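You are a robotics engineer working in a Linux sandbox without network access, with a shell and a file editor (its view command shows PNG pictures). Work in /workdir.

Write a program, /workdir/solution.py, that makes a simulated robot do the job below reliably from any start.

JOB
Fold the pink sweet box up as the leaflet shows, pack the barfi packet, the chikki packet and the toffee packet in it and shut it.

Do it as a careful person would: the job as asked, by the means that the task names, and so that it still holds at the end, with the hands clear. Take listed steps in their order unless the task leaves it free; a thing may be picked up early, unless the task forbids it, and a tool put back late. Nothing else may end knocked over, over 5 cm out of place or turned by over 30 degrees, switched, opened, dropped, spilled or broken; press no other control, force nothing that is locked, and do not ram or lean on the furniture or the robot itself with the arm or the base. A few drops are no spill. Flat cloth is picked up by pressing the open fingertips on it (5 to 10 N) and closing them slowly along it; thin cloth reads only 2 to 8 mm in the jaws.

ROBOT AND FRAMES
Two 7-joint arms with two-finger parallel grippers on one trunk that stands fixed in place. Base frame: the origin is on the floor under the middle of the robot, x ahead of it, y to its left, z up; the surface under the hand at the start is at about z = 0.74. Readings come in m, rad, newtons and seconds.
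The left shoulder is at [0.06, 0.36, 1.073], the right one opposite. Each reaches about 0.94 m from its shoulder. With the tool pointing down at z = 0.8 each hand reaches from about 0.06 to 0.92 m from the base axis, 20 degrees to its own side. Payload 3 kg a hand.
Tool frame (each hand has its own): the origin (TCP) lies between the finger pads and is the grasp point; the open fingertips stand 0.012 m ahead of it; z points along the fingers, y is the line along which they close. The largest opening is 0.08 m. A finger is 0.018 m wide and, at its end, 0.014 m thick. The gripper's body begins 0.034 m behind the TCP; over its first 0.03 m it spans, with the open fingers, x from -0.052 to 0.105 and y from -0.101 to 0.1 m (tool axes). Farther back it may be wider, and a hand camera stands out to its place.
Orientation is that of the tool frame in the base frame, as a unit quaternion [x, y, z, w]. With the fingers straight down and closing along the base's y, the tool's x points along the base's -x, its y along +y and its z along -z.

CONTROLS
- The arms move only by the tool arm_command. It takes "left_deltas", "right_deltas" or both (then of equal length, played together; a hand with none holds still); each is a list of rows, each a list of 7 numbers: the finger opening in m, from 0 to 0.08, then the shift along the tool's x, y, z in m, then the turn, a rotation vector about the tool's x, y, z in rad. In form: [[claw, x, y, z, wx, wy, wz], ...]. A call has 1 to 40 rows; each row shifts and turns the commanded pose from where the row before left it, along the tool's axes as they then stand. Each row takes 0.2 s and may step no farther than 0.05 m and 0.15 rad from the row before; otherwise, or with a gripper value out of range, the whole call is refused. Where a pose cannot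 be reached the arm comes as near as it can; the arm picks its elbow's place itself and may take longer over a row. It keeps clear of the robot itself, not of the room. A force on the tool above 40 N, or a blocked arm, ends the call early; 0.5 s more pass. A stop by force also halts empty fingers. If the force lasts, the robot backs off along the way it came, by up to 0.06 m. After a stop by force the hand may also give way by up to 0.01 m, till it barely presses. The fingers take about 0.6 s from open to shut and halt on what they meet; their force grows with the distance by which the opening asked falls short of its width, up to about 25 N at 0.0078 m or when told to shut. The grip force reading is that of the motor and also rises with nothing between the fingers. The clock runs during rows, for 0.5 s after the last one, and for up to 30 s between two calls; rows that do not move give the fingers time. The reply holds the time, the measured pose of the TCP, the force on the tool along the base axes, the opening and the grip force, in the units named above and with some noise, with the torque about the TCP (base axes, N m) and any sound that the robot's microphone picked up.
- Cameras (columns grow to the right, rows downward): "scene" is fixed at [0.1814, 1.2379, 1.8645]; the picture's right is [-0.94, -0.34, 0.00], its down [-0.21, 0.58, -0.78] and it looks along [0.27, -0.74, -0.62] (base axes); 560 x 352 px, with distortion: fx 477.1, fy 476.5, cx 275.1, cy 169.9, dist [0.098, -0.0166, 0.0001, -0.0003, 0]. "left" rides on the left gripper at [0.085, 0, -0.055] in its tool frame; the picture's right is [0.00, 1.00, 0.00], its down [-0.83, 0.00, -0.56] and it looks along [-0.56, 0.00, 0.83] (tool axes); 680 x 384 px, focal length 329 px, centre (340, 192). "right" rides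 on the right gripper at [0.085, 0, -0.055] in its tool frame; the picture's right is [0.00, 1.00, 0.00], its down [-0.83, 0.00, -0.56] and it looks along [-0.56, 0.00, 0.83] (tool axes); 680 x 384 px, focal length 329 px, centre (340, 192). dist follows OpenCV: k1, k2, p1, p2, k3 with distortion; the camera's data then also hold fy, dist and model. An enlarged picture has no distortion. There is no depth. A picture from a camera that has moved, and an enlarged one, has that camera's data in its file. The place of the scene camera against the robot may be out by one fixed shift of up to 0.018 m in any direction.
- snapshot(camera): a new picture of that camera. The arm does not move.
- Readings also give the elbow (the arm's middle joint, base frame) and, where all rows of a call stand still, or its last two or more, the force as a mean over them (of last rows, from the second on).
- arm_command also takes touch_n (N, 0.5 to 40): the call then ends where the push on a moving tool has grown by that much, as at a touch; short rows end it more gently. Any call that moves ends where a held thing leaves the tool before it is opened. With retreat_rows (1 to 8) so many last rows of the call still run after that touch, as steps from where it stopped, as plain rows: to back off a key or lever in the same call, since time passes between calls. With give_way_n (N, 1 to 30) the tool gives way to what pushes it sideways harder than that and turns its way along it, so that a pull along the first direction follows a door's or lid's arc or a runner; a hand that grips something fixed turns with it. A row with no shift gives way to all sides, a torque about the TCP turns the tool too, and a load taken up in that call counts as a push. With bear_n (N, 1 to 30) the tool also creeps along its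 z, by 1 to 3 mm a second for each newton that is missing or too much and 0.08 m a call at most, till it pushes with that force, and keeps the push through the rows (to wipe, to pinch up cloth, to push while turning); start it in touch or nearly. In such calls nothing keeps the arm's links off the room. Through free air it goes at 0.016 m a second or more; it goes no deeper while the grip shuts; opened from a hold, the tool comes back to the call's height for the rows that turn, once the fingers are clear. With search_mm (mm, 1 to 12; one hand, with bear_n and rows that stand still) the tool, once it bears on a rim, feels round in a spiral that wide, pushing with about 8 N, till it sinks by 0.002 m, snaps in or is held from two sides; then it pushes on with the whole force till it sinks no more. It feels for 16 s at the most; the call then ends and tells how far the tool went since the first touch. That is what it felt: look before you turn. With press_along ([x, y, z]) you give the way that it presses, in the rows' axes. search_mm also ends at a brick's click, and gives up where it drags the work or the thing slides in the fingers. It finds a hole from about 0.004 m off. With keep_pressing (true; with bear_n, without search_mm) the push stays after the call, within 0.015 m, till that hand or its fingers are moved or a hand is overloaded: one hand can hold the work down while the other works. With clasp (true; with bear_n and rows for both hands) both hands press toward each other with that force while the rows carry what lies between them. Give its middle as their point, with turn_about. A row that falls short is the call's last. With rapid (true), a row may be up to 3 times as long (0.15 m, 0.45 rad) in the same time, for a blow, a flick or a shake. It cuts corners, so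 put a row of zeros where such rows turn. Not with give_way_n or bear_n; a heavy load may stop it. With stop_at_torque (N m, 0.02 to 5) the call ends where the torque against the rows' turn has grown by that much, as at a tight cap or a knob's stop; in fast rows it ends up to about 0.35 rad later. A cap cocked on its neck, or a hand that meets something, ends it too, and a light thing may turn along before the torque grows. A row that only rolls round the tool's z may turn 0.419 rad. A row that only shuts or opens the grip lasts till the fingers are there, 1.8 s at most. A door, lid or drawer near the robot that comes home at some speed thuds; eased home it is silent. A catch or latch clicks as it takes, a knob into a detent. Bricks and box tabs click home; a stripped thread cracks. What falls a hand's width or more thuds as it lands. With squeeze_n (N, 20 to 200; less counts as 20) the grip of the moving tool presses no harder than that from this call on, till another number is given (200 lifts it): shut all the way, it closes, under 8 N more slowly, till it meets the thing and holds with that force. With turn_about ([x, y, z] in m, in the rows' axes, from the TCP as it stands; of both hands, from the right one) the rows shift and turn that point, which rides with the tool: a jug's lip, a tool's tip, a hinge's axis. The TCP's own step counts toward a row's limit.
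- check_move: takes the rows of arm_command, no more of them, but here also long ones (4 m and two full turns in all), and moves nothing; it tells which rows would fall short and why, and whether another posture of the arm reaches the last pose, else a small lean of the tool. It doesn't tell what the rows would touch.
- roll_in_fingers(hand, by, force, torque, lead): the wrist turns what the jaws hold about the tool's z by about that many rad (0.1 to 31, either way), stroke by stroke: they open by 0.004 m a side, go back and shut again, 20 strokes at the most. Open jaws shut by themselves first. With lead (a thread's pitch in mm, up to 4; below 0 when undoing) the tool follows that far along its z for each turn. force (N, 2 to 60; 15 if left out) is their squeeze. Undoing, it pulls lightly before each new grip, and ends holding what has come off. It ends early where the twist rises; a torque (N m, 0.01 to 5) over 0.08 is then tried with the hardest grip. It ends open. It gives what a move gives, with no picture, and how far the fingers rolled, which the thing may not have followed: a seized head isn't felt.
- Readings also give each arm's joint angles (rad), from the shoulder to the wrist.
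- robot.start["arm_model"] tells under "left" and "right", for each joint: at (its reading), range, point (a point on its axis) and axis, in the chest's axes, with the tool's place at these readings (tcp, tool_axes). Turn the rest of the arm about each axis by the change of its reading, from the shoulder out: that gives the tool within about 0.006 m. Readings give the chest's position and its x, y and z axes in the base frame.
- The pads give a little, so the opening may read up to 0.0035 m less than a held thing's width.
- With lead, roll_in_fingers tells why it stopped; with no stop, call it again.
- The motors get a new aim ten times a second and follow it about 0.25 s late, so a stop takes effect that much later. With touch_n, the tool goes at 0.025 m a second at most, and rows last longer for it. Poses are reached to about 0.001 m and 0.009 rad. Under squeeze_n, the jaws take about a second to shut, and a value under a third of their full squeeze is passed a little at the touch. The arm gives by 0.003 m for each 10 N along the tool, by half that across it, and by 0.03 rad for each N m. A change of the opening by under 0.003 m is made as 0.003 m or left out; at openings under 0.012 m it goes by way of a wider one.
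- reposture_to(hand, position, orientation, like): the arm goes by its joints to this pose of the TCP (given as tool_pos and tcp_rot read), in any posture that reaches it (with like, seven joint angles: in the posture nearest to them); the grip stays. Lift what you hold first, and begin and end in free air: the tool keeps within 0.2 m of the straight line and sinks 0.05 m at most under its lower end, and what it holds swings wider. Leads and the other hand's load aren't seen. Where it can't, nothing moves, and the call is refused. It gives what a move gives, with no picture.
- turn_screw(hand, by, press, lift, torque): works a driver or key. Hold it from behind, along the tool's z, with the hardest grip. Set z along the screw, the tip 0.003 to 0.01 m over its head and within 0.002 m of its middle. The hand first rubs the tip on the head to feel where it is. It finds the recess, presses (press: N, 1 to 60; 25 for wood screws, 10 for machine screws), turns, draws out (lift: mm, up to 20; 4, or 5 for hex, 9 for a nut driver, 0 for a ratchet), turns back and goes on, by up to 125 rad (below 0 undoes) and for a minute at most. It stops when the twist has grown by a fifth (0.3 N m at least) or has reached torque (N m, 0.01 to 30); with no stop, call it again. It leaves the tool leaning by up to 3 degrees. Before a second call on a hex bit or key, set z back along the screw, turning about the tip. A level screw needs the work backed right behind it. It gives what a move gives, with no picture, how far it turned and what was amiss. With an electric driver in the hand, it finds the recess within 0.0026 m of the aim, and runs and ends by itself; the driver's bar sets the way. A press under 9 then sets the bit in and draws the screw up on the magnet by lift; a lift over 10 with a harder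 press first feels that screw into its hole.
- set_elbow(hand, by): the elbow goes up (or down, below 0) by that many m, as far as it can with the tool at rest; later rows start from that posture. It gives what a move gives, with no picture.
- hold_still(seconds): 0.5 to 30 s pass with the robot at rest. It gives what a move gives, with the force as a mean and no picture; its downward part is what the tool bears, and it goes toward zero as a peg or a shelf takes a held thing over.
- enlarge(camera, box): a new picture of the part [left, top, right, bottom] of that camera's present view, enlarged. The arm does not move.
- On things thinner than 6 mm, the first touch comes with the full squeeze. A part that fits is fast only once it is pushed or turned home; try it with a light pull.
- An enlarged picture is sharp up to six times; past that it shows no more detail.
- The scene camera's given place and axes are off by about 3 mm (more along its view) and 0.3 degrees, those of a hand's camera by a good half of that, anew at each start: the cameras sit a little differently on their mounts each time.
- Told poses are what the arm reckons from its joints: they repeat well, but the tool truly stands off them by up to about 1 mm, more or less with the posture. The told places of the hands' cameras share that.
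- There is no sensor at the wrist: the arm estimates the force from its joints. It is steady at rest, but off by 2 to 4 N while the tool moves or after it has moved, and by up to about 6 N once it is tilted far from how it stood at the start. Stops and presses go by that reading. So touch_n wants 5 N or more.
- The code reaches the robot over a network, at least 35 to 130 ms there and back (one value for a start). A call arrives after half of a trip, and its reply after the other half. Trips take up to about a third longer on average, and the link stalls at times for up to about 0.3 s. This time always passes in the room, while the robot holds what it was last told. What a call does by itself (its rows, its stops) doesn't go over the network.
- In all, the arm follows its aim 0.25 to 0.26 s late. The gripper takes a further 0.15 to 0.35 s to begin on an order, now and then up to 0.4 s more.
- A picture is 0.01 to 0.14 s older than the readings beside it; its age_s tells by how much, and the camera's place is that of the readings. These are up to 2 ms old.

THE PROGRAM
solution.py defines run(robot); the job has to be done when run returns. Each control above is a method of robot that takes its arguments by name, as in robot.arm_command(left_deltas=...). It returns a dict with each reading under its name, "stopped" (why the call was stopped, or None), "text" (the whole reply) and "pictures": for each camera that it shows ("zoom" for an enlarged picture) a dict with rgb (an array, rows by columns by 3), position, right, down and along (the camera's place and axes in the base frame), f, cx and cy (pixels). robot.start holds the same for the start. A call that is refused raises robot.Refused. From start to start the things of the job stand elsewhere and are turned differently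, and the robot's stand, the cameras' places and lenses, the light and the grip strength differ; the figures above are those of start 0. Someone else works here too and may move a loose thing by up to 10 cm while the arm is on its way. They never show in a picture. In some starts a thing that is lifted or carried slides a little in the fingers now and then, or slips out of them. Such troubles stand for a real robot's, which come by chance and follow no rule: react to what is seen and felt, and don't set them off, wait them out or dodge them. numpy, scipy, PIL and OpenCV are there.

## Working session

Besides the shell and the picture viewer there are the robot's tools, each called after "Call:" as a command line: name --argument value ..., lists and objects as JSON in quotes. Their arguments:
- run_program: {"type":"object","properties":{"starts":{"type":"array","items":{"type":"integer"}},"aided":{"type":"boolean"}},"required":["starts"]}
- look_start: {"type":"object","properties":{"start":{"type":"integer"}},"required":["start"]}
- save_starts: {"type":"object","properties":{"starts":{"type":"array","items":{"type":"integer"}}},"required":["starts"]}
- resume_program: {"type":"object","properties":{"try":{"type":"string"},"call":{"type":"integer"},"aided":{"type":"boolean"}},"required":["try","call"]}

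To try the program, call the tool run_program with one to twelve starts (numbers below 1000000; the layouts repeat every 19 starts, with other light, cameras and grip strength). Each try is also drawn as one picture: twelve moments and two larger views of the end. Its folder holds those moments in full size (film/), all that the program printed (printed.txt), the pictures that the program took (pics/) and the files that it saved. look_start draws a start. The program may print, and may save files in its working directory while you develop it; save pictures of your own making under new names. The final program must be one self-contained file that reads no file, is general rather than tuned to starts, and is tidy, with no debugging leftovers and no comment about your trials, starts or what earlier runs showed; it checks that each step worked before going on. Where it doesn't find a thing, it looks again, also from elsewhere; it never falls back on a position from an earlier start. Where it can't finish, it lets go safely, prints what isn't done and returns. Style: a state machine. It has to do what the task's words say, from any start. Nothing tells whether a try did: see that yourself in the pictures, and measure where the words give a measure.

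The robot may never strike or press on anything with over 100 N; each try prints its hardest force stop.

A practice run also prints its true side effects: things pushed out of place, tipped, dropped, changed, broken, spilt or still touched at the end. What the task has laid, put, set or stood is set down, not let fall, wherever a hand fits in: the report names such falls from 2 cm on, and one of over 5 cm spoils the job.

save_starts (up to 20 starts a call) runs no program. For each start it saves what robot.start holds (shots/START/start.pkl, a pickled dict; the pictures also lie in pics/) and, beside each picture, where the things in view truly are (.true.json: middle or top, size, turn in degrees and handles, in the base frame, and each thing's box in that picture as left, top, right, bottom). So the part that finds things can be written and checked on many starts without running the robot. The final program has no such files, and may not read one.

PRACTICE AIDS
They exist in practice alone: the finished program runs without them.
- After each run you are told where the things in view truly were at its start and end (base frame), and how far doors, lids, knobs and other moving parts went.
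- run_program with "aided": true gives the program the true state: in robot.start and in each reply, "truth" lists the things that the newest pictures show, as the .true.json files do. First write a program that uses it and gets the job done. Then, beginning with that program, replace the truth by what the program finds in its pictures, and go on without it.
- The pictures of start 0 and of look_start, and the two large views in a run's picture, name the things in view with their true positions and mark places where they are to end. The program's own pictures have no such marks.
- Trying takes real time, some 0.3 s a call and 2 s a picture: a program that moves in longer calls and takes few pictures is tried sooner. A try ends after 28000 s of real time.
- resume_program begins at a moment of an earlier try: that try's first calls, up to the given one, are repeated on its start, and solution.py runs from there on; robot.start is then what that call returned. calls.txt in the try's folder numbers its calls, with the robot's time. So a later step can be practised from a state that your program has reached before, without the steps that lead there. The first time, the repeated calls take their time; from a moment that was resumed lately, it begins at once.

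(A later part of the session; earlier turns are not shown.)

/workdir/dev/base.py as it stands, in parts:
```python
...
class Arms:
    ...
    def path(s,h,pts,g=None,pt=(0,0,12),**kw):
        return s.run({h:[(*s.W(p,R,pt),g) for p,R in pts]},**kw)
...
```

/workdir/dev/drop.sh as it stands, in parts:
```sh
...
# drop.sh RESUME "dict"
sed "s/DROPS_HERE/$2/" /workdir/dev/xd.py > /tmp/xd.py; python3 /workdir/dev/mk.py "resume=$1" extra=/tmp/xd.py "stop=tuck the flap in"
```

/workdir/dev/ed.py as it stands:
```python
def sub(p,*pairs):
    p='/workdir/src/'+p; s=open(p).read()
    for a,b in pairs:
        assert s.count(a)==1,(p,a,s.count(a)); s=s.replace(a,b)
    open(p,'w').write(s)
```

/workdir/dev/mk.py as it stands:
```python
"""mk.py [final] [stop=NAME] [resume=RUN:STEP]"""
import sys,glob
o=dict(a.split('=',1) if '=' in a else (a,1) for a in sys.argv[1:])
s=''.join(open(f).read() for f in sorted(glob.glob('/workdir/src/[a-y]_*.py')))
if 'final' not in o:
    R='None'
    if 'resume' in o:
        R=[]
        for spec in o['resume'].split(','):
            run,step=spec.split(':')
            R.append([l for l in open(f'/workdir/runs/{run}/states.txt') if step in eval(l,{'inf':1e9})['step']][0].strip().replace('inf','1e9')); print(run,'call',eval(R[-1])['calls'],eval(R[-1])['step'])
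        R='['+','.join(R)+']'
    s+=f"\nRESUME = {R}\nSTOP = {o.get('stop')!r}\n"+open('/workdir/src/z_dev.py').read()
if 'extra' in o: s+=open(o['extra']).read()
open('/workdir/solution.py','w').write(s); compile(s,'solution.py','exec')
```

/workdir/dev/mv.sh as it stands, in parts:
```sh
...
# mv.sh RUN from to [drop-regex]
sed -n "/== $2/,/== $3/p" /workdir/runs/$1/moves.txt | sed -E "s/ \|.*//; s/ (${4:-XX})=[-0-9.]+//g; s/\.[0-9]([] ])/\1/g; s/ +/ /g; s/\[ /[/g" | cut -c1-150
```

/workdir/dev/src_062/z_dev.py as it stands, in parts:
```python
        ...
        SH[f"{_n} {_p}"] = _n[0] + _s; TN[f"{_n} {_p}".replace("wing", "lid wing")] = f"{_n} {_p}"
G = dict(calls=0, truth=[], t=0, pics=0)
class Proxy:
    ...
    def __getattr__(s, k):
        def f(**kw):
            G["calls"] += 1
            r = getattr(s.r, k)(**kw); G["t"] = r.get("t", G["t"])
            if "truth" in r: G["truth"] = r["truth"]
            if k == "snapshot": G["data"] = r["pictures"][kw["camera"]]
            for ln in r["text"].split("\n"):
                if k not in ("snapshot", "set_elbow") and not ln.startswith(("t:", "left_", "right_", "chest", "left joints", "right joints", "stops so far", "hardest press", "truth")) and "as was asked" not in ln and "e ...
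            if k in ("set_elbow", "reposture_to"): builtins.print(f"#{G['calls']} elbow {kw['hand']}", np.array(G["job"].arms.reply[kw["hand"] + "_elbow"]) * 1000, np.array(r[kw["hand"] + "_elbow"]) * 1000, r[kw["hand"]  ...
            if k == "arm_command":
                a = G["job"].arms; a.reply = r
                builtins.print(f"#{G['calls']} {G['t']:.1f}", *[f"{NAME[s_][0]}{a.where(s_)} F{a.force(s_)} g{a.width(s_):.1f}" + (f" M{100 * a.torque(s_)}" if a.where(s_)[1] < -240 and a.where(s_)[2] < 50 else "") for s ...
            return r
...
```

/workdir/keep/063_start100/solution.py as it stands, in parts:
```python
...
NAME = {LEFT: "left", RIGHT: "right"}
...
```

```bash
cd /workdir && python3 - <<'E'
import sys; sys.path.insert(0,'dev')
from ed import sub
sub('z_dev.py',
('''            if "truth" in r: G["truth"] = r["truth"]
''','''            if "truth" in r: G["truth"] = r["truth"]
            if FAULT and k == "arm_command" and not r["stopped"]:
                for s_, n_ in NAME.items():
                    d_ = kw.get(n_ + "_deltas")
                    if d_ and d_[-1][0] < 0.002 < G["job"].arms.opening[s_] / 1000 and r[n_ + "_gripper_width"] > 0.0015 and RNG.random() < FAULT:
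                        r = dict(r, stopped=f"stopped in row 1 ({n_} hand): FAKE #{G['calls']}")
'''),
('''G = dict(calls=0,''','''RNG = np.random.default_rng()
G = dict(calls=0,'''))
s=open('dev/mk.py').read()
s=s.replace('''STOP = {o.get('stop')!r}\\n"''','''STOP = {o.get('stop')!r}\\nFAULT = {o.get('fault',0)}\\n"''')
open('dev/mk.py','w').write(s)
E
python3 dev/mk.py fault=0.2 && grep -n "^FAULT" solution.py
```

```text
1537:FAULT = 0.2
```

Call:
run_program --starts '[110,111,112,113,114,115]' --aided true

```text
start 110: the program ran to its end; ended at 1394 s after 827 calls; force stops 0; side effects: none; picture: runs/067_start110/film.png
truly, at the start (base frame, m): pink sweet box middle [0.467, 0.102, 0.741], turned -76.0 degrees; barfi packet middle [0.707, -0.167, 0.758], turned 177.0 degrees; pink sweet box inside top [0.471, 0.103, 0.743], turned -76.0 degrees; chikki packet middle [0.702, -0.252, 0.758], turned 177.0 degrees; toffee packet middle [0.698, -0.337, 0.758], turned 177.0 degrees; pink sweet box lid middle [0.639, 0.145, 0.741], turned to -0.0 degrees (shut 90.0, open 0.0); pink sweet box back wall middle [0.554, 0.124, 0.741], turned to -0.0 degrees (shut 90.0, open 0.0); pink sweet box right lid wing middle [0.665, 0.04, 0.741], turned to 0.0 degrees (shut 90.0, open 0.0); pink sweet box right back ear middle [0.58, 0.013, 0.741], turned to 0.0 degrees (shut 90.0, open 0.0); pink sweet box tuck flap middle [0.721, 0.165, 0.741], turned to -0.0 degrees (shut 90.0, open 0.0); pink sweet box left lid wing middle [0.613, 0.25, 0.741], turned to 0.0 degrees (shut 90.0, open 0.0); pink sweet box left back ear middle [0.525, 0.234, 0.741], turned to 0.0 degrees (shut 90.0, open 0.0); pink sweet box right outer wall middle [0.498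, -0.023, 0.741], turned to -0.0 degrees (shut 90.0, open 0.0); pink sweet box right wall top middle [0.508, -0.061, 0.741], turned to 0.0 degrees (shut 90.0, open 0.0); pink sweet box left outer wall middle [0.436, 0.227, 0.741], turned to -0.0 degrees (shut 90.0, open 0.0); pink sweet box right inner wall middle [0.517, -0.098, 0.741], turned to 0.0 degrees (shut 90.0, open 0.0)
truly, at the end (base frame, m): pink sweet box right wall top middle [0.561, 0.069, 0.813], turned to 88.5 degrees (shut 90.0, open 0.0); pink sweet box left wall top middle [0.549, 0.249, 0.813], turned to 89.3 degrees (shut 90.0, open 0.0); pink sweet box right outer wall middle [0.562, 0.066, 0.777], turned to 89.6 degrees (shut 90.0, open 0.0); pink sweet box right lid wing middle [0.563, 0.078, 0.784], turned to 91.3 degrees (shut 90.0, open 0.0); pink sweet box left lid wing middle [0.552, 0.241, 0.784], turned to 89.3 degrees (shut 90.0, open 0.0); pink sweet box left outer wall middle [0.549, 0.252, 0.777], turned to 89.6 degrees (shut 90.0, open 0.0); pink sweet box right inner wall middle [0.561, 0.073, 0.778], turned to 90.9 degrees (shut 90.0, open 0.0); pink sweet box left inner wall middle [0.55, 0.245, 0.778], turned to 90.1 degrees (shut 90.0, open 0.0); pink sweet box lid middle [0.556, 0.159, 0.81], turned to 91.5 degrees (shut 90.0, open 0.0); pink sweet box back wall middle [0.609, 0.163, 0.777], turned to 91.0 degrees (shut 90.0, open 0.0); pink sweet box front wall middle [0.501, 0.155, 0.777], turned to 89.3 degrees (shut 90.0, open 0.0); pink sweet box tuck flap middle [0.504, 0.156, 0.776], turned to 88.1 degrees (shut 90.0, open 0.0); sweets board middle [0.702, -0.252, 0.745], turned 177.0 degrees; sweet box leaflet middle [0.946, 0.094, 0.873], turned -96.0 degrees
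truly, parts that move: pink sweet box lid turns from 90 (shut) to 0 (open) degrees: -0 at the start, -107.1 to 91.5 on the way, 91.5 at the end; pink sweet box back wall turns from 90 (shut) to 0 (open) degrees: -0 at the start, -0 to 148.3 on the way, 91 at the end; pink sweet box right lid wing turns from 90 (shut) to 0 (open) degrees: 0 at the start, -1.5 to 155.3 on the way, 91.3 at the end; pink sweet box right back ear turns from 90 (shut) to 0 (open) degrees: 0 at the start, -27.8 to 148.4 on the way, 89.5 at the end; pink sweet box tuck flap turns from 90 (shut) to 0 (open) degrees: -0 at the start, -2.2 to 129.6 on the way, 88.1 at the end; pink sweet box left lid wing turns from 90 (shut) to 0 (open) degrees: 0 at the start, -1.5 to 151.8 on the way, 89.3 at the end; pink sweet box left back ear turns from 90 (shut) to 0 (open) degrees: 0 at the start, -27.8 to 147.7 on the way, 89.5 at the end; pink sweet box right outer wall turns from 90 (shut) to 0 (open) degrees: -0 at the start, -0.2 to 90.4 on the way, 89.6 at the end
roll the left wall: a move was stopped: stopped in row 1 (left hand): FAKE #252
fold the left wing: a move was stopped: stopped in row 1 (right hand): FAKE #424
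fold the left wing: a move was stopped: stopped in row 1 (right hand): FAKE #439
pack the barfi packet: a move was stopped: stopped in row 1 (right hand): FAKE #507
pack the barfi packet: a move was stopped: stopped in row 11 (right hand): the held thing left the tool; the commanded pose is now the measured one
pack the chikki packet: a move was stopped: stopped in row 12 (right hand): the held thing left the tool; the commanded pose is now the measured one
pack the chikki packet: a move was stopped: stopped in row 1 (right hand): FAKE #614
pack the chikki packet: a move was stopped: stopped in row 1 (right hand): FAKE #638
pack the chikki packet: a move was stopped: stopped in row 4 (right hand): the held thing left the tool; the commanded pose is now the measured one
pack the chikki packet: a move was stopped: stopped in row 4 (right hand): the held thing left the tool; the commanded pose is now the measured one
pack the chikki packet: a move was stopped: stopped in row 1 (right hand): FAKE #718
The box is packed and shut.

start 111: the program ran to its end; ended at 958 s after 573 calls; force stops 0; side effects: none; picture: runs/067_start111/film.png
truly, at the start (base frame, m): pink sweet box middle [0.422, 0.163, 0.741], turned -70.0 degrees; barfi packet middle [0.586, -0.14, 0.758], turned 177.0 degrees; pink sweet box inside top [0.426, 0.164, 0.743], turned -70.0 degrees; chikki packet middle [0.582, -0.225, 0.758], turned 177.0 degrees; toffee packet middle [0.578, -0.31, 0.758], turned 177.0 degrees; pink sweet box back wall middle [0.506, 0.194, 0.741], turned to -0.0 degrees (shut 90.0, open 0.0); pink sweet box lid middle [0.589, 0.224, 0.741], turned to -0.0 degrees (shut 90.0, open 0.0); pink sweet box right back ear middle [0.544, 0.086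, 0.741], turned to 0.0 degrees (shut 90.0, open 0.0); pink sweet box left back ear middle [0.466, 0.3, 0.741], turned to 0.0 degrees (shut 90.0, open 0.0); pink sweet box right outer wall middle [0.466, 0.042, 0.741], turned to -0.0 degrees (shut 90.0, open 0.0); pink sweet box left outer wall middle [0.378, 0.284, 0.741], turned to -0.0 degrees (shut 90.0, open 0.0); pink sweet box right lid wing middle [0.625, 0.122, 0.741], turned to 0.0 degrees (shut 90.0, open 0.0); pink sweet box left lid wing middle [0.551, 0.325, 0.741], turned to 0.0 degrees (shut 90.0, open 0.0); pink sweet box front wall middle [0.338, 0.132, 0.741], turned to 0.0 degrees (shut 90.0, open 0.0); sweets board middle [0.582, -0.225, 0.745], turned 177.0 degrees; pink sweet box right wall top middle [0.479, 0.005, 0.741], turned to 0.0 degrees (shut 90.0, open 0.0)
truly, at the end (base frame, m): pink sweet box right wall top middle [0.537, 0.074, 0.813], turned to 89.7 degrees (shut 90.0, open 0.0); pink sweet box left wall top middle [0.519, 0.254, 0.813], turned to 89.2 degrees (shut 90.0, open 0.0); pink sweet box right lid wing middle [0.537, 0.083, 0.785], turned to 89.9 degrees (shut 90.0, open 0.0); pink sweet box right outer wall middle [0.537, 0.071, 0.777], turned to 89.6 degrees (shut 90.0, open 0.0); pink sweet box left lid wing middle [0.521, 0.245, 0.785], turned to 90.9 degrees (shut 90.0, open 0.0); pink sweet box left outer wall middle [0.518, 0.257, 0.777], turned to 89.6 degrees (shut 90.0, open 0.0); pink sweet box right inner wall middle [0.536, 0.078, 0.778], turned to 89.8 degrees (shut 90.0, open 0.0); pink sweet box left inner wall middle [0.519, 0.25, 0.778], turned to 90.2 degrees (shut 90.0, open 0.0); pink sweet box lid middle [0.528, 0.164, 0.812], turned to 90.0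 degrees (shut 90.0, open 0.0); pink sweet box back wall middle [0.581, 0.17, 0.777], turned to 91.0 degrees (shut 90.0, open 0.0); pink sweet box tuck flap middle [0.477, 0.159, 0.779], turned to 89.7 degrees (shut 90.0, open 0.0); pink sweet box front wall middle [0.474, 0.159, 0.777], turned to 89.3 degrees (shut 90.0, open 0.0); sweets board middle [0.582, -0.225, 0.745], turned 177.0 degrees; sweet box leaflet middle [0.839, 0.044, 0.873], turned -93.0 degrees
truly, parts that move: pink sweet box back wall turns from 90 (shut) to 0 (open) degrees: -0 at the start, -0 to 148 on the way, 91 at the end; pink sweet box lid turns from 90 (shut) to 0 (open) degrees: -0 at the start, -104.5 to 90 on the way, 90 at the end; pink sweet box right back ear turns from 90 (shut) to 0 (open) degrees: 0 at the start, -27.8 to 147.3 on the way, 89.5 at the end; pink sweet box left back ear turns from 90 (shut) to 0 (open) degrees: 0 at the start, -27.8 to 149.2 on the way, 89.5 at the end; pink sweet box right outer wall turns from 90 (shut) to 0 (open) degrees: -0 at the start, -0.1 to 90.4 on the way, 89.6 at the end; pink sweet box left outer wall turns from 90 (shut) to 0 (open) degrees: -0 at the start, -0 to 90.4 on the way, 89.6 at the end; pink sweet box right lid wing turns from 90 (shut) to 0 (open) degrees: 0 at the start, -1.6 to 153 on the way, 89.9 at the end; pink sweet box left lid wing turns from 90 (shut) to 0 (open) degrees: 0 at the start, -1.3 to 154.8 on the way, 90.9 at the end
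roll the right wall: a move was stopped: stopped in row 1 (right hand): FAKE #311
tuck the flap in: a move was stopped: stopped in row 1 (right hand): FAKE #525
The box is packed and shut.

start 112: the program ran to its end; ended at 1054 s after 640 calls; force stops 0; side effects: none; picture: runs/067_start112/film.png
truly, at the start (base frame, m): pink sweet box middle [0.508, 0.132, 0.741], turned -109.0 degrees; barfi packet middle [0.49, -0.208, 0.758], turned -139.0 degrees; pink sweet box inside top [0.512, 0.131, 0.743], turned -109.0 degrees; chikki packet middle [0.545, -0.272, 0.758], turned -139.0 degrees; toffee packet middle [0.601, -0.336, 0.758], turned -139.0 degrees; pink sweet box left lid wing middle [0.71, 0.178, 0.741], turned to 0.0 degrees (shut 90.0, open 0.0); pink sweet box left back ear middle [0.628, 0.212, 0.741], turned to 0.0 degrees (shut 90.0, open 0.0); pink sweet box lid middle [0.676, 0.075, 0.741], turned to -0.0 degrees (shut 90.0, open 0.0); pink sweet box back wall middle [0.593, 0.103, 0.741], turned to -0.0 degrees (shut 90.0, open 0.0); sweets board middle [0.545, -0.272, 0.745], turned -139.0 degrees; pink sweet box left outer wall middle [0.549, 0.254, 0.741], turned to -0.0 degrees (shut 90.0, open 0.0); pink sweet box tuck flap middle [0.756, 0.048, 0.741], turned to -0.0 degrees (shut 90.0, open 0.0); pink sweet box left wall top middle [0.561, 0.291, 0.741], turned to 0.0 degrees (shut 90.0, open 0.0); pink sweet box left inner wall middle [0.573, 0.327, 0.741], turned to 0.0 degrees (shut 90.0, open 0.0); pink sweet box right lid wing middle [0.641, -0.027, 0.741], turned to 0.0 degrees (shut 90.0, open 0.0); pink sweet box right back ear middle [0.555, -0.004, 0.741], turned to 0.0 degrees (shut 90.0,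 open 0.0)
truly, at the end (base frame, m): pink sweet box right wall top middle [0.552, 0.073, 0.813], turned to 89.5 degrees (shut 90.0, open 0.0); pink sweet box left wall top middle [0.539, 0.253, 0.813], turned to 89.4 degrees (shut 90.0, open 0.0); pink sweet box right lid wing middle [0.552, 0.081, 0.786], turned to 90.2 degrees (shut 90.0, open 0.0); pink sweet box right outer wall middle [0.552, 0.07, 0.777], turned to 89.6 degrees (shut 90.0, open 0.0); pink sweet box left lid wing middle [0.541, 0.245, 0.786], turned to 89.6 degrees (shut 90.0, open 0.0); pink sweet box right inner wall middle [0.551, 0.077, 0.778], turned to 89.9 degrees (shut 90.0, open 0.0); pink sweet box left outer wall middle [0.539, 0.256, 0.777], turned to 89.6 degrees (shut 90.0, open 0.0); pink sweet box left inner wall middle [0.54, 0.249, 0.778], turned to 90.0 degrees (shut 90.0, open 0.0); pink sweet box lid middle [0.546, 0.163, 0.812], turned to 89.6 degrees (shut 90.0, open 0.0); pink sweet box tuck flap middle [0.494, 0.16, 0.779], turned to 90.1 degrees (shut 90.0, open 0.0); pink sweet box back wall middle [0.599, 0.167, 0.777], turned to 91.0 degrees (shut 90.0, open 0.0); pink sweet box front wall middle [0.491, 0.159, 0.777], turned to 89.3 degrees (shut 90.0, open 0.0); sweets board middle [0.545, -0.272, 0.745], turned -139.0 degrees; sweet box leaflet middle [0.929, -0.017, 0.873], turned -105.0 degrees
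truly, parts that move: pink sweet box left lid wing turns from 90 (shut) to 0 (open) degrees: 0 at the start, -1.5 to 152.5 on the way, 89.6 at the end; pink sweet box left back ear turns from 90 (shut) to 0 (open) degrees: 0 at the start, -27.8 to 147.2 on the way, 89.5 at the end; pink sweet box lid turns from 90 (shut) to 0 (open) degrees: -0 at the start, -106.2 to 89.6 on the way, 89.6 at the end; pink sweet box back wall turns from 90 (shut) to 0 (open) degrees: -0 at the start, -0 to 148.3 on the way, 91 at the end; pink sweet box left outer wall turns from 90 (shut) to 0 (open) degrees: -0 at the start, -0 to 90.4 on the way, 89.6 at the end; pink sweet box tuck flap turns from 90 (shut) to 0 (open) degrees: -0 at the start, -1 to 129.6 on the way, 90.1 at the end; pink sweet box left wall top turns from 90 (shut) to 0 (open) degrees: 0 at the start, 0 to 97.6 on the way, 89.4 at the end; pink sweet box left inner wall turns from 90 (shut) to 0 (open) degrees: 0 at the start, 0 to 107.9 on the way, 90 at the end
roll the left wall: a move was stopped: stopped in row 1 (left hand): FAKE #243
roll the left wall: a move was stopped: stopped in row 1 (right hand): FAKE #261
pack the barfi packet: a move was stopped: stopped in row 1 (right hand): FAKE #462
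pack the barfi packet: a move was stopped: stopped in row 1 (right hand): FAKE #484
pack the chikki packet: a move was stopped: stopped in row 1 (right hand): FAKE #533
The box is packed and shut.

start 113: the program ran to its end; ended at 1197 s after 915 calls; force stops 2, the hardest at 48 N; side effects: none; picture: runs/067_start113/film.png
truly, at the start (base frame, m): pink sweet box middle [0.522, 0.078, 0.741], turned -109.0 degrees; barfi packet middle [0.475, -0.304, 0.758], turned -114.0 degrees; pink sweet box inside top [0.526, 0.076, 0.743], turned -109.0 degrees; chikki packet middle [0.553, -0.338, 0.758], turned -114.0 degrees; toffee packet middle [0.631, -0.372, 0.758], turned -114.0 degrees; pink sweet box left back ear middle [0.642, 0.157, 0.741], turned to 0.0 degrees (shut 90.0, open 0.0); pink sweet box back wall middle [0.607, 0.048, 0.741], turned to -0.0 degrees (shut 90.0, open 0.0); pink sweet box left outer wall middle [0.564, 0.2, 0.741], turned to -0.0 degrees (shut 90.0, open 0.0); pink sweet box left lid wing middle [0.724, 0.122, 0.741], turned to 0.0 degrees (shut 90.0, open 0.0); pink sweet box left wall top middle [0.577, 0.236, 0.741], turned to 0.0 degrees (shut 90.0, open 0.0); pink sweet box lid middle [0.689, 0.02, 0.741], turned to -0.0 degrees (shut 90.0, open 0.0); pink sweet box left inner wall middle [0.589, 0.272, 0.741], turned to 0.0 degrees (shut 90.0, open 0.0); pink sweet box left front ear middle [0.476, 0.214, 0.741], turned to -0.0 degrees (shut 90.0, open 0.0); pink sweet box front wall middle [0.437, 0.107, 0.741], turned to 0.0 degrees (shut 90.0, open 0.0); pink sweet box right back ear middle [0.568, -0.059, 0.741], turned to 0.0 degrees (shut 90.0, open 0.0); pink sweet box tuck flap middle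 [0.769, -0.008, 0.741], turned to -0.0 degrees (shut 90.0, open 0.0)
truly, at the end (base frame, m): pink sweet box middle [0.582, 0.175, 0.741], turned -90.0 degrees; pink sweet box inside top [0.586, 0.175, 0.743], turned -90.0 degrees; toffee packet middle [0.631, -0.372, 0.758], turned -114.0 degrees; pink sweet box right lid wing middle [0.658, 0.067, 0.863], turned to -1.1 degrees (shut 90.0, open 0.0); pink sweet box left lid wing middle [0.657, 0.284, 0.863], turned to 1.1 degrees (shut 90.0, open 0.0); pink sweet box left inner wall middle [0.582, 0.367, 0.778], turned to 47.8 degrees (shut 90.0, open 0.0); pink sweet box tuck flap middle [0.672, 0.175, 0.946], turned to 0.6 degrees (shut 90.0, open 0.0); pink sweet box right inner wall middle [0.581, -0.03, 0.757], turned to 0.8 degrees (shut 90.0, open 0.0); pink sweet box right back ear middle [0.618, 0.084, 0.779], turned to 85.9 degrees (shut 90.0, open 0.0); pink sweet box right front ear middle [0.546, 0.077, 0.778], turned to 69.6 degrees (shut 90.0, open 0.0); pink sweet box right wall top middle [0.581, 0.008, 0.751], turned to 0.7 degrees (shut 90.0, open 0.0); pink sweet box left front ear middle [0.543, 0.28, 0.778], turned to 51.3 degrees (shut 90.0, open 0.0); pink sweet box left back ear middle [0.618, 0.267, 0.779], turned to 85.3 degrees (shut 90.0, open 0.0); pink sweet box left wall top middle [0.582, 0.343, 0.75], turned to -2.1 degrees (shut 90.0, open 0.0); pink sweet box lid middle [0.657, 0.175, 0.863], turned to 0.1 degrees (shut 90.0, open 0.0); pink sweet box right outer wall middle [0.582, 0.047, 0.746], turned to 7.5 degrees (shut 90.0, open 0.0)
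truly, parts that move: pink sweet box left back ear turns from 90 (shut) to 0 (open) degrees: 0 at the start, -27.4 to 146.8 on the way, 85.3 at the end; pink sweet box back wall turns from 90 (shut) to 0 (open) degrees: -0 at the start, -0 to 147.7 on the way, 79.9 at the end; pink sweet box left outer wall turns from 90 (shut) to 0 (open) degrees: -0 at the start, -4.6 to 90.3 on the way, 4.5 at the end; pink sweet box left lid wing turns from 90 (shut) to 0 (open) degrees: 0 at the start, -1.4 to 5.8 on the way, 1.1 at the end; pink sweet box left wall top turns from 90 (shut) to 0 (open) degrees: 0 at the start, -17.6 to 99.1 on the way, -2.1 at the end; pink sweet box lid turns from 90 (shut) to 0 (open) degrees: -0 at the start, -0.5 to 9.1 on the way, 0.1 at the end; pink sweet box left inner wall turns from 90 (shut) to 0 (open) degrees: 0 at the start, 0 to 145.9 on the way, 47.8 at the end; pink sweet box left front ear turns from 90 (shut) to 0 (open) degrees: -0 at the start, -9.3 to 144 on the way, 51.3 at the end
fold the right back ear: a move was stopped: stopped in row 1 (left hand): FAKE #116
roll the left wall: a move was stopped: stopped in row 1 (left hand): FAKE #262
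roll the left wall: a move was stopped: stopped in row 4 (left hand): the force on the tool passed its limit at 48 N (the readings are from after the stop); the commanded pose is now the measured one
roll the left wall: the box has been moved
roll the left wall: a move was stopped: stopped in row 1 (left hand): FAKE #528
roll the left wall: a move was stopped: stopped in row 1 (left hand): FAKE #612
roll the left wall: a move was stopped: stopped in row 4 (left hand): the force on the tool passed its limit at 43 N (the readings are from after the stop); the commanded pose is now the measured one
Not done: roll the left wall, roll the right wall, fold the right wing, fold the left wing, fold the flap, pack the barfi packet, pack the chikki packet, pack the toffee packet, tuck the flap in, press the lid shut.

start 114: the program ran to its end; ended at 1041 s after 642 calls; force stops 0; side effects: none; picture: runs/067_start114/film.png
truly, at the start (base frame, m): pink sweet box middle [0.569, 0.142, 0.741], turned -101.0 degrees; barfi packet middle [0.665, -0.184, 0.758], turned 156.0 degrees; pink sweet box inside top [0.573, 0.141, 0.743], turned -101.0 degrees; chikki packet middle [0.631, -0.262, 0.758], turned 156.0 degrees; toffee packet middle [0.596, -0.34, 0.758], turned 156.0 degrees; sweets board middle [0.631, -0.262, 0.745], turned 156.0 degrees; pink sweet box back wall middle [0.657, 0.125, 0.741], turned to -0.0 degrees (shut 90.0, open 0.0); pink sweet box front wall middle [0.481, 0.158, 0.741], turned to 0.0 degrees (shut 90.0, open 0.0); pink sweet box left outer wall middle [0.593, 0.269, 0.741], turned to -0.0 degrees (shut 90.0, open 0.0); pink sweet box left back ear middle [0.677, 0.238, 0.741], turned to 0.0 degrees (shut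 90.0, open 0.0); pink sweet box left front ear middle [0.504, 0.27, 0.741], turned to -0.0 degrees (shut 90.0, open 0.0); pink sweet box left wall top middle [0.6, 0.307, 0.741], turned to 0.0 degrees (shut 90.0, open 0.0); pink sweet box right outer wall middle [0.545, 0.015, 0.741], turned to -0.0 degrees (shut 90.0, open 0.0); pink sweet box right back ear middle [0.635, 0.014, 0.741], turned to 0.0 degrees (shut 90.0, open 0.0); pink sweet box lid middle [0.743, 0.109, 0.741], turned to -0.0 degrees (shut 90.0, open 0.0); pink sweet box right front ear middle [0.461, 0.046, 0.741], turned to -0.0 degrees (shut 90.0, open 0.0)
truly, at the end (base frame, m): pink sweet box right wall top middle [0.556, 0.075, 0.813], turned to 89.0 degrees (shut 90.0, open 0.0); pink sweet box left wall top middle [0.536, 0.254, 0.813], turned to 89.6 degrees (shut 90.0, open 0.0); pink sweet box right lid wing middle [0.556, 0.083, 0.785], turned to 90.6 degrees (shut 90.0, open 0.0); pink sweet box right outer wall middle [0.556, 0.071, 0.777], turned to 89.6 degrees (shut 90.0, open 0.0); pink sweet box left lid wing middle [0.538, 0.246, 0.785], turned to 90.7 degrees (shut 90.0, open 0.0); pink sweet box left outer wall middle [0.535, 0.257, 0.777], turned to 89.6 degrees (shut 90.0, open 0.0); pink sweet box right inner wall middle [0.556, 0.079, 0.778], turned to 90.4 degrees (shut 90.0, open 0.0); pink sweet box left inner wall middle [0.536, 0.25, 0.778], turned to 89.8 degrees (shut 90.0, open 0.0); pink sweet box lid middle [0.546, 0.164, 0.811], turned to 90.3 degrees (shut 90.0, open 0.0); pink sweet box back wall middle [0.599, 0.17, 0.777], turned to 90.9 degrees (shut 90.0, open 0.0); pink sweet box tuck flap middle [0.495, 0.159, 0.778], turned to 89.4 degrees (shut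 90.0, open 0.0); pink sweet box front wall middle [0.492, 0.158, 0.777], turned to 89.4 degrees (shut 90.0, open 0.0); sweets board middle [0.631, -0.262, 0.745], turned 156.0 degrees
truly, parts that move: pink sweet box back wall turns from 90 (shut) to 0 (open) degrees: -0 at the start, -0 to 148.3 on the way, 90.9 at the end; pink sweet box front wall turns from 90 (shut) to 0 (open) degrees: 0 at the start, 0 to 140.4 on the way, 89.4 at the end; pink sweet box left outer wall turns from 90 (shut) to 0 (open) degrees: -0 at the start, -0 to 90.4 on the way, 89.6 at the end; pink sweet box left back ear turns from 90 (shut) to 0 (open) degrees: 0 at the start, -27.9 to 149.7 on the way, 89.5 at the end; pink sweet box left front ear turns from 90 (shut) to 0 (open) degrees: -0 at the start, -8.1 to 148.4 on the way, 89.5 at the end; pink sweet box left wall top turns from 90 (shut) to 0 (open) degrees: 0 at the start, 0 to 99.4 on the way, 89.6 at the end; pink sweet box right outer wall turns from 90 (shut) to 0 (open) degrees: -0 at the start, -0 to 90.4 on the way, 89.6 at the end; pink sweet box right back ear turns from 90 (shut) to 0 (open) degrees: 0 at the start, -27.9 to 148.3 on the way, 89.5 at the end
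fold the left back ear: a move was stopped: stopped in row 1 (right hand): FAKE #162
fold the left wing: a move was stopped: stopped in row 1 (right hand): FAKE #420
fold the flap: a move was stopped: stopped in row 1 (left hand): FAKE #463
pack the chikki packet: the chikki packet has been moved
The box is packed and shut.

start 115: the program ran to its end; ended at 914 s after 565 calls; force stops 0; side effects: none; picture: runs/067_start115/film.png
truly, at the start (base frame, m): pink sweet box middle [0.513, 0.113, 0.741], turned -117.0 degrees; barfi packet middle [0.475, -0.241, 0.758], turned -129.0 degrees; pink sweet box inside top [0.517, 0.112, 0.743], turned -117.0 degrees; chikki packet middle [0.541, -0.295, 0.758], turned -129.0 degrees; toffee packet middle [0.607, -0.348, 0.758], turned -129.0 degrees; sweets board middle [0.541, -0.295, 0.745], turned -129.0 degrees; pink sweet box right inner wall middle [0.42, -0.07, 0.741], turned to 0.0 degrees (shut 90.0, open 0.0); pink sweet box right wall top middle [0.437, -0.036, 0.741], turned to 0.0 degrees (shut 90.0, open 0.0); pink sweet box left lid wing middle [0.72, 0.13, 0.741], turned to 0.0 degrees (shut 90.0, open 0.0); sweet box leaflet middle [0.895, 0.166, 0.873], turned -78.0 degrees; pink sweet box left back ear middle [0.643, 0.175, 0.741], turned to 0.0 degrees (shut 90.0, open 0.0); pink sweet box lid middle [0.671, 0.033, 0.741], turned to -0.0 degrees (shut 90.0, open 0.0); pink sweet box back wall middle [0.593, 0.073, 0.741], turned to -0.0 degrees (shut 90.0, open 0.0); pink sweet box right back ear middle [0.54, -0.028, 0.741], turned to 0.0 degrees (shut 90.0, open 0.0); pink sweet box right lid wing middle [0.622, -0.063, 0.741], turned to 0.0 degrees (shut 90.0, open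 0.0); pink sweet box right outer wall middle [0.455, -0.002, 0.741], turned to -0.0 degrees (shut 90.0, open 0.0)
truly, at the end (base frame, m): pink sweet box right wall top middle [0.539, 0.075, 0.813], turned to 88.9 degrees (shut 90.0, open 0.0); pink sweet box left wall top middle [0.523, 0.254, 0.813], turned to 88.8 degrees (shut 90.0, open 0.0); pink sweet box right lid wing middle [0.54, 0.083, 0.785], turned to 90.0 degrees (shut 90.0, open 0.0); pink sweet box right outer wall middle [0.54, 0.071, 0.777], turned to 89.6 degrees (shut 90.0, open 0.0); pink sweet box left lid wing middle [0.525, 0.246, 0.785], turned to 91.4 degrees (shut 90.0, open 0.0); pink sweet box left outer wall middle [0.523, 0.258, 0.777], turned to 89.6 degrees (shut 90.0, open 0.0); pink sweet box right inner wall middle [0.539, 0.079, 0.778], turned to 90.5 degrees (shut 90.0, open 0.0); pink sweet box left inner wall middle [0.523, 0.251, 0.778], turned to 90.6 degrees (shut 90.0, open 0.0); pink sweet box lid middle [0.531, 0.165, 0.812], turned to 89.8 degrees (shut 90.0, open 0.0); pink sweet box back wall middle [0.584, 0.169, 0.777], turned to 91.1 degrees (shut 90.0, open 0.0); pink sweet box tuck flap middle [0.48, 0.16, 0.779], turned to 89.8 degrees (shut 90.0, open 0.0); pink sweet box front wall middle [0.477, 0.16, 0.777], turned to 89.3 degrees (shut 90.0, open 0.0); sweets board middle [0.541, -0.295, 0.745], turned -129.0 degrees; sweet box leaflet middle [0.895, 0.166, 0.873], turned -78.0 degrees
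truly, parts that move: pink sweet box right inner wall turns from 90 (shut) to 0 (open) degrees: 0 at the start, 0 to 106.2 on the way, 90.5 at the end; pink sweet box right wall top turns from 90 (shut) to 0 (open) degrees: 0 at the start, -0.3 to 99.4 on the way, 88.9 at the end; pink sweet box left lid wing turns from 90 (shut) to 0 (open) degrees: 0 at the start, -1.3 to 155.4 on the way, 91.4 at the end; pink sweet box left back ear turns from 90 (shut) to 0 (open) degrees: 0 at the start, -28.6 to 147.4 on the way, 89.5 at the end; pink sweet box lid turns from 90 (shut) to 0 (open) degrees: -0 at the start, -107.3 to 89.8 on the way, 89.8 at the end; pink sweet box back wall turns from 90 (shut) to 0 (open) degrees: -0 at the start, -0 to 148.5 on the way, 91.1 at the end; pink sweet box right back ear turns from 90 (shut) to 0 (open) degrees: 0 at the start, -28.6 to 145 on the way, 89.5 at the end; pink sweet box right lid wing turns from 90 (shut) to 0 (open) degrees: 0 at the start, -1.5 to 153.3 on the way, 90 at the end
fold the right back ear: a move was stopped: stopped in row 1 (left hand): FAKE #116
The box is packed and shut.
```

```bash
cd /workdir && ls runs/067_start113 && sed -n '/== roll the left/,$p' runs/067_start113/log.txt | cut -c1-190 | head -70
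```

```text
calls.txt
film
film.png
log.txt
moves.txt
pics
printed.txt
rec.pkl
solution.py
states.txt
== roll the left wall #223 t=390
  look#225l 0.83 at [583.5 177.3] 0.1 true[-1.1 -1.5] 0.0 B=88 lo=0 lt=0 li=0 
  look#228l 0.83 at [583.5 177.5] 0.1 true[-1.1 -1.8] 0.0 B=88 
   >> #259 stopped in row 10 (left hand): the held thing left the tool; the commanded pose is now the measured one
!! roll the left wall: a move was stopped: stopped in row 1 (left hand): FAKE #262
  look#274l 0.81 at [582.8 178.5] 0.1 true[-0.8 -1.4] -0.1 B=87 lo=50 lt=50/59 li=50/44 
  look#278l 0.78 at [583.3 178.1] 0.3 true[-1.5 -1. ] -0.2 B=88 rw=-4/-1 
  look#285l 0.80 at [583.3 177.4] 0.5 true[-1.1 -1.3] -0.2 B=86 rw=-4/-1 
   >> #461 stopped in row 4 (left hand): the force on the tool passed its limit at 48 N (the readings are from after the stop); the commanded pose is now the measured one
!! roll the left wall: a move was stopped: stopped in row 4 (left hand): the force on the tool passed its limit at 48 N (the readings are from after the stop); the commanded pose is now the 
  look#473l 0.28 at [593.8 229.2] 4.2 true[ -8.9 -14.6] -3.5 B=89 L=-4/1 lfe=87/73 lo=42/36 lt=42/20 li=42/63 rw=-4/-1 2.7s
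  look#475l 0.46 at [589.4 227.9] 1.8 true[ -3.7 -13.6] -0.8 B=84 L=-2/1 lo=42 lt=42/20 li=42/63 rfe=89/69 ro=0/6 rw=-5/-1 2.9s
  look#479l 0.55 at [587.6 216.9] 1.1 true[-1.3 -2.9] -0.2 B=82 lfe=87/73 li=42/63 rfe=89/69 ro=0/6 
!! roll the left wall: the box has been moved
  look#486l 0.73 at [587.6 217.8] 1.0 true[-1.6 -3.8] -0.2 B=82 lo=38 lt=38/20 li=38/63 rfe=89/69 
  look#490l 0.70 at [587.9 217.6] 1.0 true[-1.7 -3.6] -0.1 B=82 lfe=87/73 li=38/63 rfe=90/69 ro=0/6 
  look#500l 0.74 at [584.1 179. ] -0.2 true[-0.2 -4. ] 0.2 B=79 lfe=87/84 rfe=91/70 ro=0/6 
!! roll the left wall: a move was stopped: stopped in row 1 (left hand): FAKE #528
  look#540l 0.66 at [584.6 179. ] -0.1 true[-1.5 -3.2] -0.3 B=81 lo=45 lt=45/13 li=45/73 rfe=90/70 2.7s
  look#544l 0.70 at [583.6 179.7] -0.4 true[-0.4 -3.9] 0.3 B=80 li=45/73 rfe=90/70 ro=0/6 
  look#550l 0.75 at [584.2 178.7] -0.8 true[-0.2 -4.8] 0.4 B=78 rfe=91/70 ro=0/6 
!! roll the left wall: a move was stopped: stopped in row 1 (left hand): FAKE #612
  look#624l 0.68 at [583.9 177.6] -0.9 true[ 0.3 -4.7] 0.5 B=82 lbe=88/84 lo=45 lt=45/12 li=45/74 rfe=92/70 2.6s
  look#628l 0.70 at [584.2 176.8] -0.7 true[-0.2 -3.7] 0.1 B=82 rfe=92/70 ro=0/6 
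  look#635l 0.77 at [584.4 176.6] -0.9 true[-0.1 -4.2] 0.4 B=80 rfe=94/70 ro=0/6 
   >> #813 stopped in row 4 (left hand): the force on the tool passed its limit at 43 N (the readings are from after the stop); the commanded pose is now the measured one
!! roll the left wall: a move was stopped: stopped in row 4 (left hand): the force on the tool passed its limit at 43 N (the readings are from after the stop); the commanded pose is now the 
  look#825l 0.60 at [589.5 213.2] -1.1 true[ 0.6 -1.4] -0.1 B=83 lfe=87/69 lbe=88/85 lo=90/8 lt=90/9 li=90/77 3.0s
  look#829l 0.58 at [590.2 215. ] -1.2 true[-0.4 -3.3] -0.1 B=84 rfe=95/69 ro=0/11 
  look#840l 0.65 at [585.7 179.9] -0.8 true[-2.6 -4.1] 0.8 B=82 lfe=89/69 rfe=98/70 ro=0/9 
  look#908l 0.70 at [583.8 179.1] -0.3 true[-1.9 -2.9] 0.1 B=81 lfe=89/47 lo=15 lt=15 li=15 rfe=100/70 ro=0/7 2.7s
== roll the right wall #908 t=1187
== fold the right wing #908 t=1187
== fold the left wing #908 t=1187
== fold the flap #908 t=1187
== pack the barfi packet #908 t=1187
== pack the chikki packet #908 t=1187
== pack the toffee packet #908 t=1187
== tuck the flap in #908 t=1187
== press the lid shut #908 t=1187
== end #908 t=1187
!! Not done: roll the left wall, roll the right wall, fold the right wing, fold the left wing, fold the flap, pack the barfi packet, pack the chikki packet, pack the toffee packet, tuck the 
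```

```bash
cd /workdir && sed -n '/== roll the left/,$p' runs/067_start113/moves.txt | sed -E "s/ \|.*//; s/ (rfe|rbe|ro|rt|ri|lw|rw|T|L)=[-0-9.]+//g; s/\.[0-9]([] ])/\1/g; s/ +/ /g; s/\[ /[/g" | cut -c1-140 | awk '{n=substr($1,2)+0} n>=248 && n<=325'
```

```text
#248 428 l[-5 62 36] F[1 2 15] g80 B=86 F=89 lbe=89 lfe=89 li=21 lo=87 lt=88 true[-2. -2] -0.0
#249 428 l[-5 61 36] F[-0 2 16] g80 B=86 F=89 lbe=89 lfe=89 li=21 lo=88 lt=88 true[-2. -2] -0.0
#250 429 l[-5 65 33] F[-0 2. 14] g80 B=86 F=89 lbe=89 lfe=89 li=21 lo=88 lt=95 true[-2. -2] -0.0
#251 430 l[-5. 64 33. ] F[0 1 17] g80 B=86 F=89 lbe=89 lfe=89 li=21 lo=89 lt=94 true[-2 -2] -0.0
#252 431 l[-5 69 30] F[2 0 15. ] g80 B=86 F=89 lbe=89 lfe=89 li=24 lo=89 lt=98 true[-2 -2] -0.0
#253 432 l[-5 69 30] F[1 1 18. ] g80 B=86 F=89 lbe=89 lfe=89 li=24 lo=89 lt=98 true[-2 -2] -0.0
#254 433 l[-5 73 28] F[-4. 0 21] g80 B=86 F=89 lbe=90 lfe=89 li=30 lo=89 lt=98 true[-2 -2] -0.0
#255 434 l[-5. 77 27] F[1 0 19] g80 B=86 F=89 lbe=90 lfe=89 li=35 lo=90 lt=98 true[-2 -2] -0.0
#256 435 l[-5. 77 27] F[0 1. 22] g80 B=86 F=89 lbe=90 lfe=89 li=34 lo=90 lt=98 true[-2 -2] -0.0
#258 441 l[-3 78 32] F[-2 -1 0] g80 B=86 F=89 lbe=89 lfe=89 li=33 lo=90 lt=98 true[-1 -2] -0.1
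#259 443 l[-4 80 30] F[-2 -3 0] g25 touch B=86 F=89 lbe=89 lfe=89 li=60 lo=90 lt=99 true[-1 -1] -0.1
#260 445 l[-3 82 31] F[-2 -2 0] g29 B=86 F=89 lbe=89 lfe=89 li=60 lo=90 lt=98 true[-1 -1] -0.1
#261 447 l[-4 87 38] F[-2 -7 1] g19 B=86 F=89 lbe=89 lfe=89 li=77 lo=89 lt=88 true[-1 2] 0.3
#262 448 l[-4 87 38] F[-3. -7 1] g18 touch B=86 F=89 lbe=89 lfe=89 li=78 lo=89 lt=87 true[-1 2] 0.3
#263 450 l[-4 85 38] F[-1 1 0] g30 B=86 F=89 lbe=89 lfe=89 li=79 lo=88 lt=80 true[-1 -0] 0.3
#264 452 l[-3 90 107] F[-2 -0 -0] g30 F=89 lbe=85 lfe=86 li=44 lo=51 lt=58 true[-1 -1. ] -0.1
#265 454 l[-4 88 260] F[-1 0 -1] g30 B=86 F=89 lfe=86 true[-1 -1] -0.4
#266 457 l[10 200 231] F[-2 -0 -0] g80 B=86 F=89 lfe=86 true[-1 -1] -0.3
#267 458 r[-55 -61 44] F[-1 -0 0] g2 B=86 F=89 lfe=86 true[-1 -1] -0.3
#268 459 r[-55 -61 44] F[-1 -1 -0] g29 B=86 F=83 lfe=84 true[-1 -0] -0.1
#269 461 r[-56 -62 180] F[-1. -3 -0] g29 B=86 F=83 li=43 lt=58 true[-1 -0] -0.1
#270 462 r[-50 -179 209] F[-1 -1 -0] g29 li=43 lo=50 lt=58 true[-1 -0] -0.1
#271 464 r[9 -200 229] F[-0 -2 -0] g80 lbe=85 lfe=84 li=43 lo=50 lt=58 true[-1 -0] -0.1
#272 464 r[9 -199 230] F[-0 -2. -0] g80 lbe=85 lfe=84 li=43 lo=50 lt=58 true[-1 -0] -0.1
#273 465 l[10. 200 229] F[-1. -0 -0] g80 lbe=85 lfe=84 li=43 lo=50 lt=58 true[-1 -0] -0.1
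#275 466 r[9. -199 230] F[-0 -1 -0] g80 lbe=85 lfe=84 li=43 lo=50 lt=58 true[-0 -1] -0.1
#276 469 r[-63 -61 110] F[-0. -2 -0] g45 B=86 F=83 lfe=84 true[-1. -1] -0.1
#277 470 l[10 200 230. ] F[-2. 1 -0] g80 B=86 F=83 lfe=84 true[-1. -1] -0.1
#279 473 r[-63 -60 46. ] F[-1 -2 -0] g45 B=86 F=83 lfe=84 true[-1 -1. ] -0.2
#280 475 r[-54 -61 46] F[-1 -3 0] g2 B=84 F=89 lfe=85 true[-0 -1] 0.0
#281 476 r[-54 -61 45. ] F[-1 -4 7] g2 B=84 F=89 lfe=86 true[-1. -2.] -0.1
#282 476 r[-55 -61 45. ] F[-0 0 9] g2 B=84 F=88 lfe=85 true[-1 -2. ] -0.0
#283 477 r[-55 -61 45. ] F[-0 0 10] g2 B=84 F=88 lfe=85 true[-1 -2. ] -0.0
#284 478 l[10 199 230] F[-2 0 -0] g80 B=84 F=88 lfe=85 true[-1. -2.] -0.0
#286 elbow left [166. 367. 1382] [165 380 1381] [-0.574, 0.089, 0.497, 2.218, 0.175, 0.867, -1.758]
#287 483 l[0 269 169] F[-1 0 1] g65 B=84 F=88 lfe=85 li=43 true[-1 -1] -0.2
#288 485 l[0 291 14] F[-1 -0 2] g65 B=84 F=89 lfe=85 lt=58 true[-1 -1] -0.1
#289 486 l[0 291 5] F[-1 2. 7] g64 B=84 F=88 lfe=85 lt=58 true[-1 -1] -0.1
#290 487 l[0 291 6. ] F[-0 0 4] g64 B=84 F=88 lfe=85 lt=58 true[-1 -1] -0.1
#291 489 l[0 283 6] F[-2 4 3] g64 B=84 F=88 lfe=85 lt=58 true[-1 -1] -0.1
#292 493 l[-0 222 86] F[0 0 1. ] g65 B=84 F=88 lbe=85 li=43 lo=50 lt=58 true[-1 -1] -0.1
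#293 494 l[0 258. 68] F[-1 -1 0] g65 B=84 F=88 li=43 lo=50 lt=58 true[-1 -1] -0.1
#294 497 l[-3 296 5] F[-1 1 0] g65 B=84 F=88 lfe=85 lt=58 true[-1 -1] -0.1
#295 499 l[-4. 272 24] F[-0 0 -0] g65 B=84 F=88 lfe=85 lo=50 lt=58 true[-1 -1] -0.1
#296 504 l[-4. 131 75] F[-3. 3 -0] g65 B=84 F=88 lbe=85 lfe=85 li=43 lo=50 lt=58 true[-1 -1] -0.1
#297 507 l[-4 68. 60] F[-4 1 0] g80 B=84 F=88 lbe=87 lfe=88 li=43 lo=79 lt=58 true[-1 -1] -0.0
#298 508 l[-3 68. 44] F[-3. 3 1] g80 B=84 F=88 lbe=85 lfe=87 li=43 lo=70 lt=66 true[-1 -1] -0.1
#299 509 l[-3 67 44] F[-3 2. 2] g80 touch B=84 F=88 lbe=85 lfe=87 li=33 lo=69 lt=68 true[-1 -2] -0.4
#300 510 l[-3 67 43] F[0 1 7] g80 B=84 F=88 lbe=85 lfe=87 li=33 lo=68 lt=75 true[-1 -2] -0.3
#301 511 l[-4 67 42] F[0 3 10] g80 B=84 F=88 lbe=86 lfe=87 li=24 lo=68 lt=82 true[-1 -2] -0.4
#302 512 l[-4 67 42] F[-1 5 13] g80 B=84 F=88 lbe=86 lfe=87 li=22 lo=68 lt=84 true[-1 -2] -0.4
#303 513 l[-5 72 36] F[-4 4 10] g80 B=84 F=89 lbe=85 lfe=87 li=19 lo=67 lt=86 true[-1 -2] -0.2
#304 513 l[-5 73 35] F[1 5 13] g80 B=84 F=89 lbe=85 lfe=87 li=16 lo=66 lt=89 true[-1 -2] -0.2
#305 514 l[-6 79 30] F[2 3 9. ] g80 B=84 F=89 lbe=86 lfe=87 li=16 lo=65 lt=90 true[-1 -2] -0.2
#306 515 l[-6 79 30. ] F[0 5. 12] g80 B=84 F=89 lbe=85 lfe=87 li=13 lo=64 lt=92 true[-1 -2] -0.2
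#307 516 l[-6 84 27] F[0 3 16] g80 B=84 F=89 lbe=86 lfe=87 li=23 lo=64 lt=85 true[-1 -2] -0.1
#308 517 l[-6 84 27] F[-0 3 21] g80 B=84 F=89 lbe=85 lfe=87 li=25 lo=63 lt=83 true[-2. -2] -0.2
#309 518 l[-6 88 26] F[2 1 22] g80 B=84 F=89 lbe=85 lfe=87 li=46 lo=64 lt=66 true[-2 -2] -0.3
#311 524 l[-5 90 31] F[-2 0 1] g80 B=85 F=88 lbe=85 lfe=86 li=48 lo=60 lt=64 true[-1 -1] -0.1
#312 528 l[-3 85 30] F[-0 7. 2] g49 B=85 F=89 lbe=85 lfe=87 li=96 lo=66 lt=15 true[-0 -4] -0.5
#313 530 l[-4 92. 35] F[-0 4 -3] g47 B=85 F=89 lbe=85 lfe=87 li=114 lo=62 true[-0 -2] -0.2
#314 531 l[-4 92. 35] F[-0 4 -3] g47 B=85 F=89 lbe=85 lfe=87 li=114 lo=62 true[-0 -2] -0.2
#315 532 l[-4 92 38] F[-0 6 -4] g47 B=85 F=89 lbe=85 lfe=87 li=115 lo=61 lt=-1 true[-1 -2] -0.1
#316 533 l[-4 91 33] F[-0 5 0] g47 B=85 F=89 lbe=85 lfe=87 li=114 lo=62 lt=-1 true[-1 -2] -0.2
#317 534 l[-4 91 36. ] F[-0 6 -2] g47 B=85 F=89 lbe=85 lfe=87 li=115 lo=62 lt=-1 true[-1 -2] -0.0
#318 535 l[-4 90 31] F[-0 5 1] g47 B=85 F=89 lbe=85 lfe=87 li=114 lo=63 true[-1 -3. ] -0.2
#319 535 l[-4 91 33] F[0 4 -1] g47 B=85 F=89 lbe=85 lfe=87 li=114 lo=63 true[-1 -2] -0.0
#320 536 l[-4 91 30] F[0 3 0] g47 B=85 F=89 lbe=85 lfe=87 li=114 lo=63 true[-1 -2] -0.1
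#321 537 l[-4 91 32] F[0 4 -1] g47 B=85 F=89 lbe=85 lfe=87 li=114 lo=63 true[-1 -2] -0.2
#322 538 l[-4 91. 31] F[-0 3. -0] g47 B=85 F=89 lbe=85 lfe=87 li=114 lo=63 true[-0 -3. ] -0.2
#323 539 l[-4 91 32] F[0. 5 -3] g47 B=85 F=89 lbe=85 lfe=87 li=114 lo=63 true[-1 -2] -0.1
#324 540 l[-4 91 31] F[-0 4 -0] g47 B=85 F=89 lbe=85 lfe=87 li=114 lo=63 true[-1 -2] -0.2
#325 540 l[-3 91 33. ] F[-0 5 -3] g47 B=85 F=89 lbe=85 lfe=87 li=114 lo=63 true[-0 -2] -0.2
```

```bash
cd /workdir && grep -l "passed its limit" runs/*/log.txt 2>/dev/null | tr '\n' ' '; echo; for f in $(grep -l "passed its limit" runs/0[4-6]*/log.txt); do r=$(dirname $f); grep -h ">> .*passed its limit" $f | while read l; do n=$(echo $l | sed -E 's/.*#([0-9]+).*/\1/'); echo "$r $(echo $l | cut -c1-95) | $(awk -v n="#$n" '/^==/{s=$0} $1==n{print s}' $r/moves.txt)"; done; done
```

```text
runs/011_start0/log.txt runs/041_start1/log.txt runs/041_start2/log.txt runs/041_start4/log.txt runs/046_start3/log.txt runs/046_start9/log.txt runs/056_start21/log.txt runs/060_start54/log.txt runs/067_start113/log.txt 
runs/041_start1 >> #28 stopped in row 4 (right hand): the force on the tool passed its limit at 40 N (the readi | == lift the front wall
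runs/041_start1 >> #457 stopped in row 7 (right hand): the force on the tool passed its limit at 40 N (the read | == pack the chikki packet
runs/041_start2 >> #322 stopped in row 1 (left hand): the force on the tool passed its limit at 45 N (the readi | == roll the left wall
runs/041_start4 >> #548 stopped in row 25 (left hand): the force on the tool passed its limit at 43 N (the read | == shut the lid
runs/041_start4 >> #582 stopped in row 21 (left hand): the force on the tool passed its limit at 40 N (the read | == shut the lid
runs/041_start4 >> #616 stopped in row 14 (left hand): the force on the tool passed its limit at 41 N (the read | == shut the lid
runs/046_start3 >> #175 stopped in row 5 (left hand): the force on the tool passed its limit at 43 N (the readi | == fold the left back ear
runs/046_start9 >> #282 stopped in row 5 (left hand): the force on the tool passed its limit at 58 N (the readi | == roll the left wall
runs/056_start21 >> #244 stopped in row 1 (right hand): the force on the tool passed its limit at 40 N (the read | == roll the left wall
runs/060_start54 >> #242 stopped in row 1 (right hand): the force on the tool passed its limit at 40 N (the read | == roll the left wall
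runs/060_start54 >> #471 stopped in row 1 (left hand): the force on the tool passed its limit at 41 N (the readi | == roll the left wall
runs/067_start113 >> #461 stopped in row 4 (left hand): the force on the tool passed its limit at 48 N (the readi | == roll the left wall
runs/067_start113 >> #813 stopped in row 4 (left hand): the force on the tool passed its limit at 43 N (the readi | == roll the left wall
```

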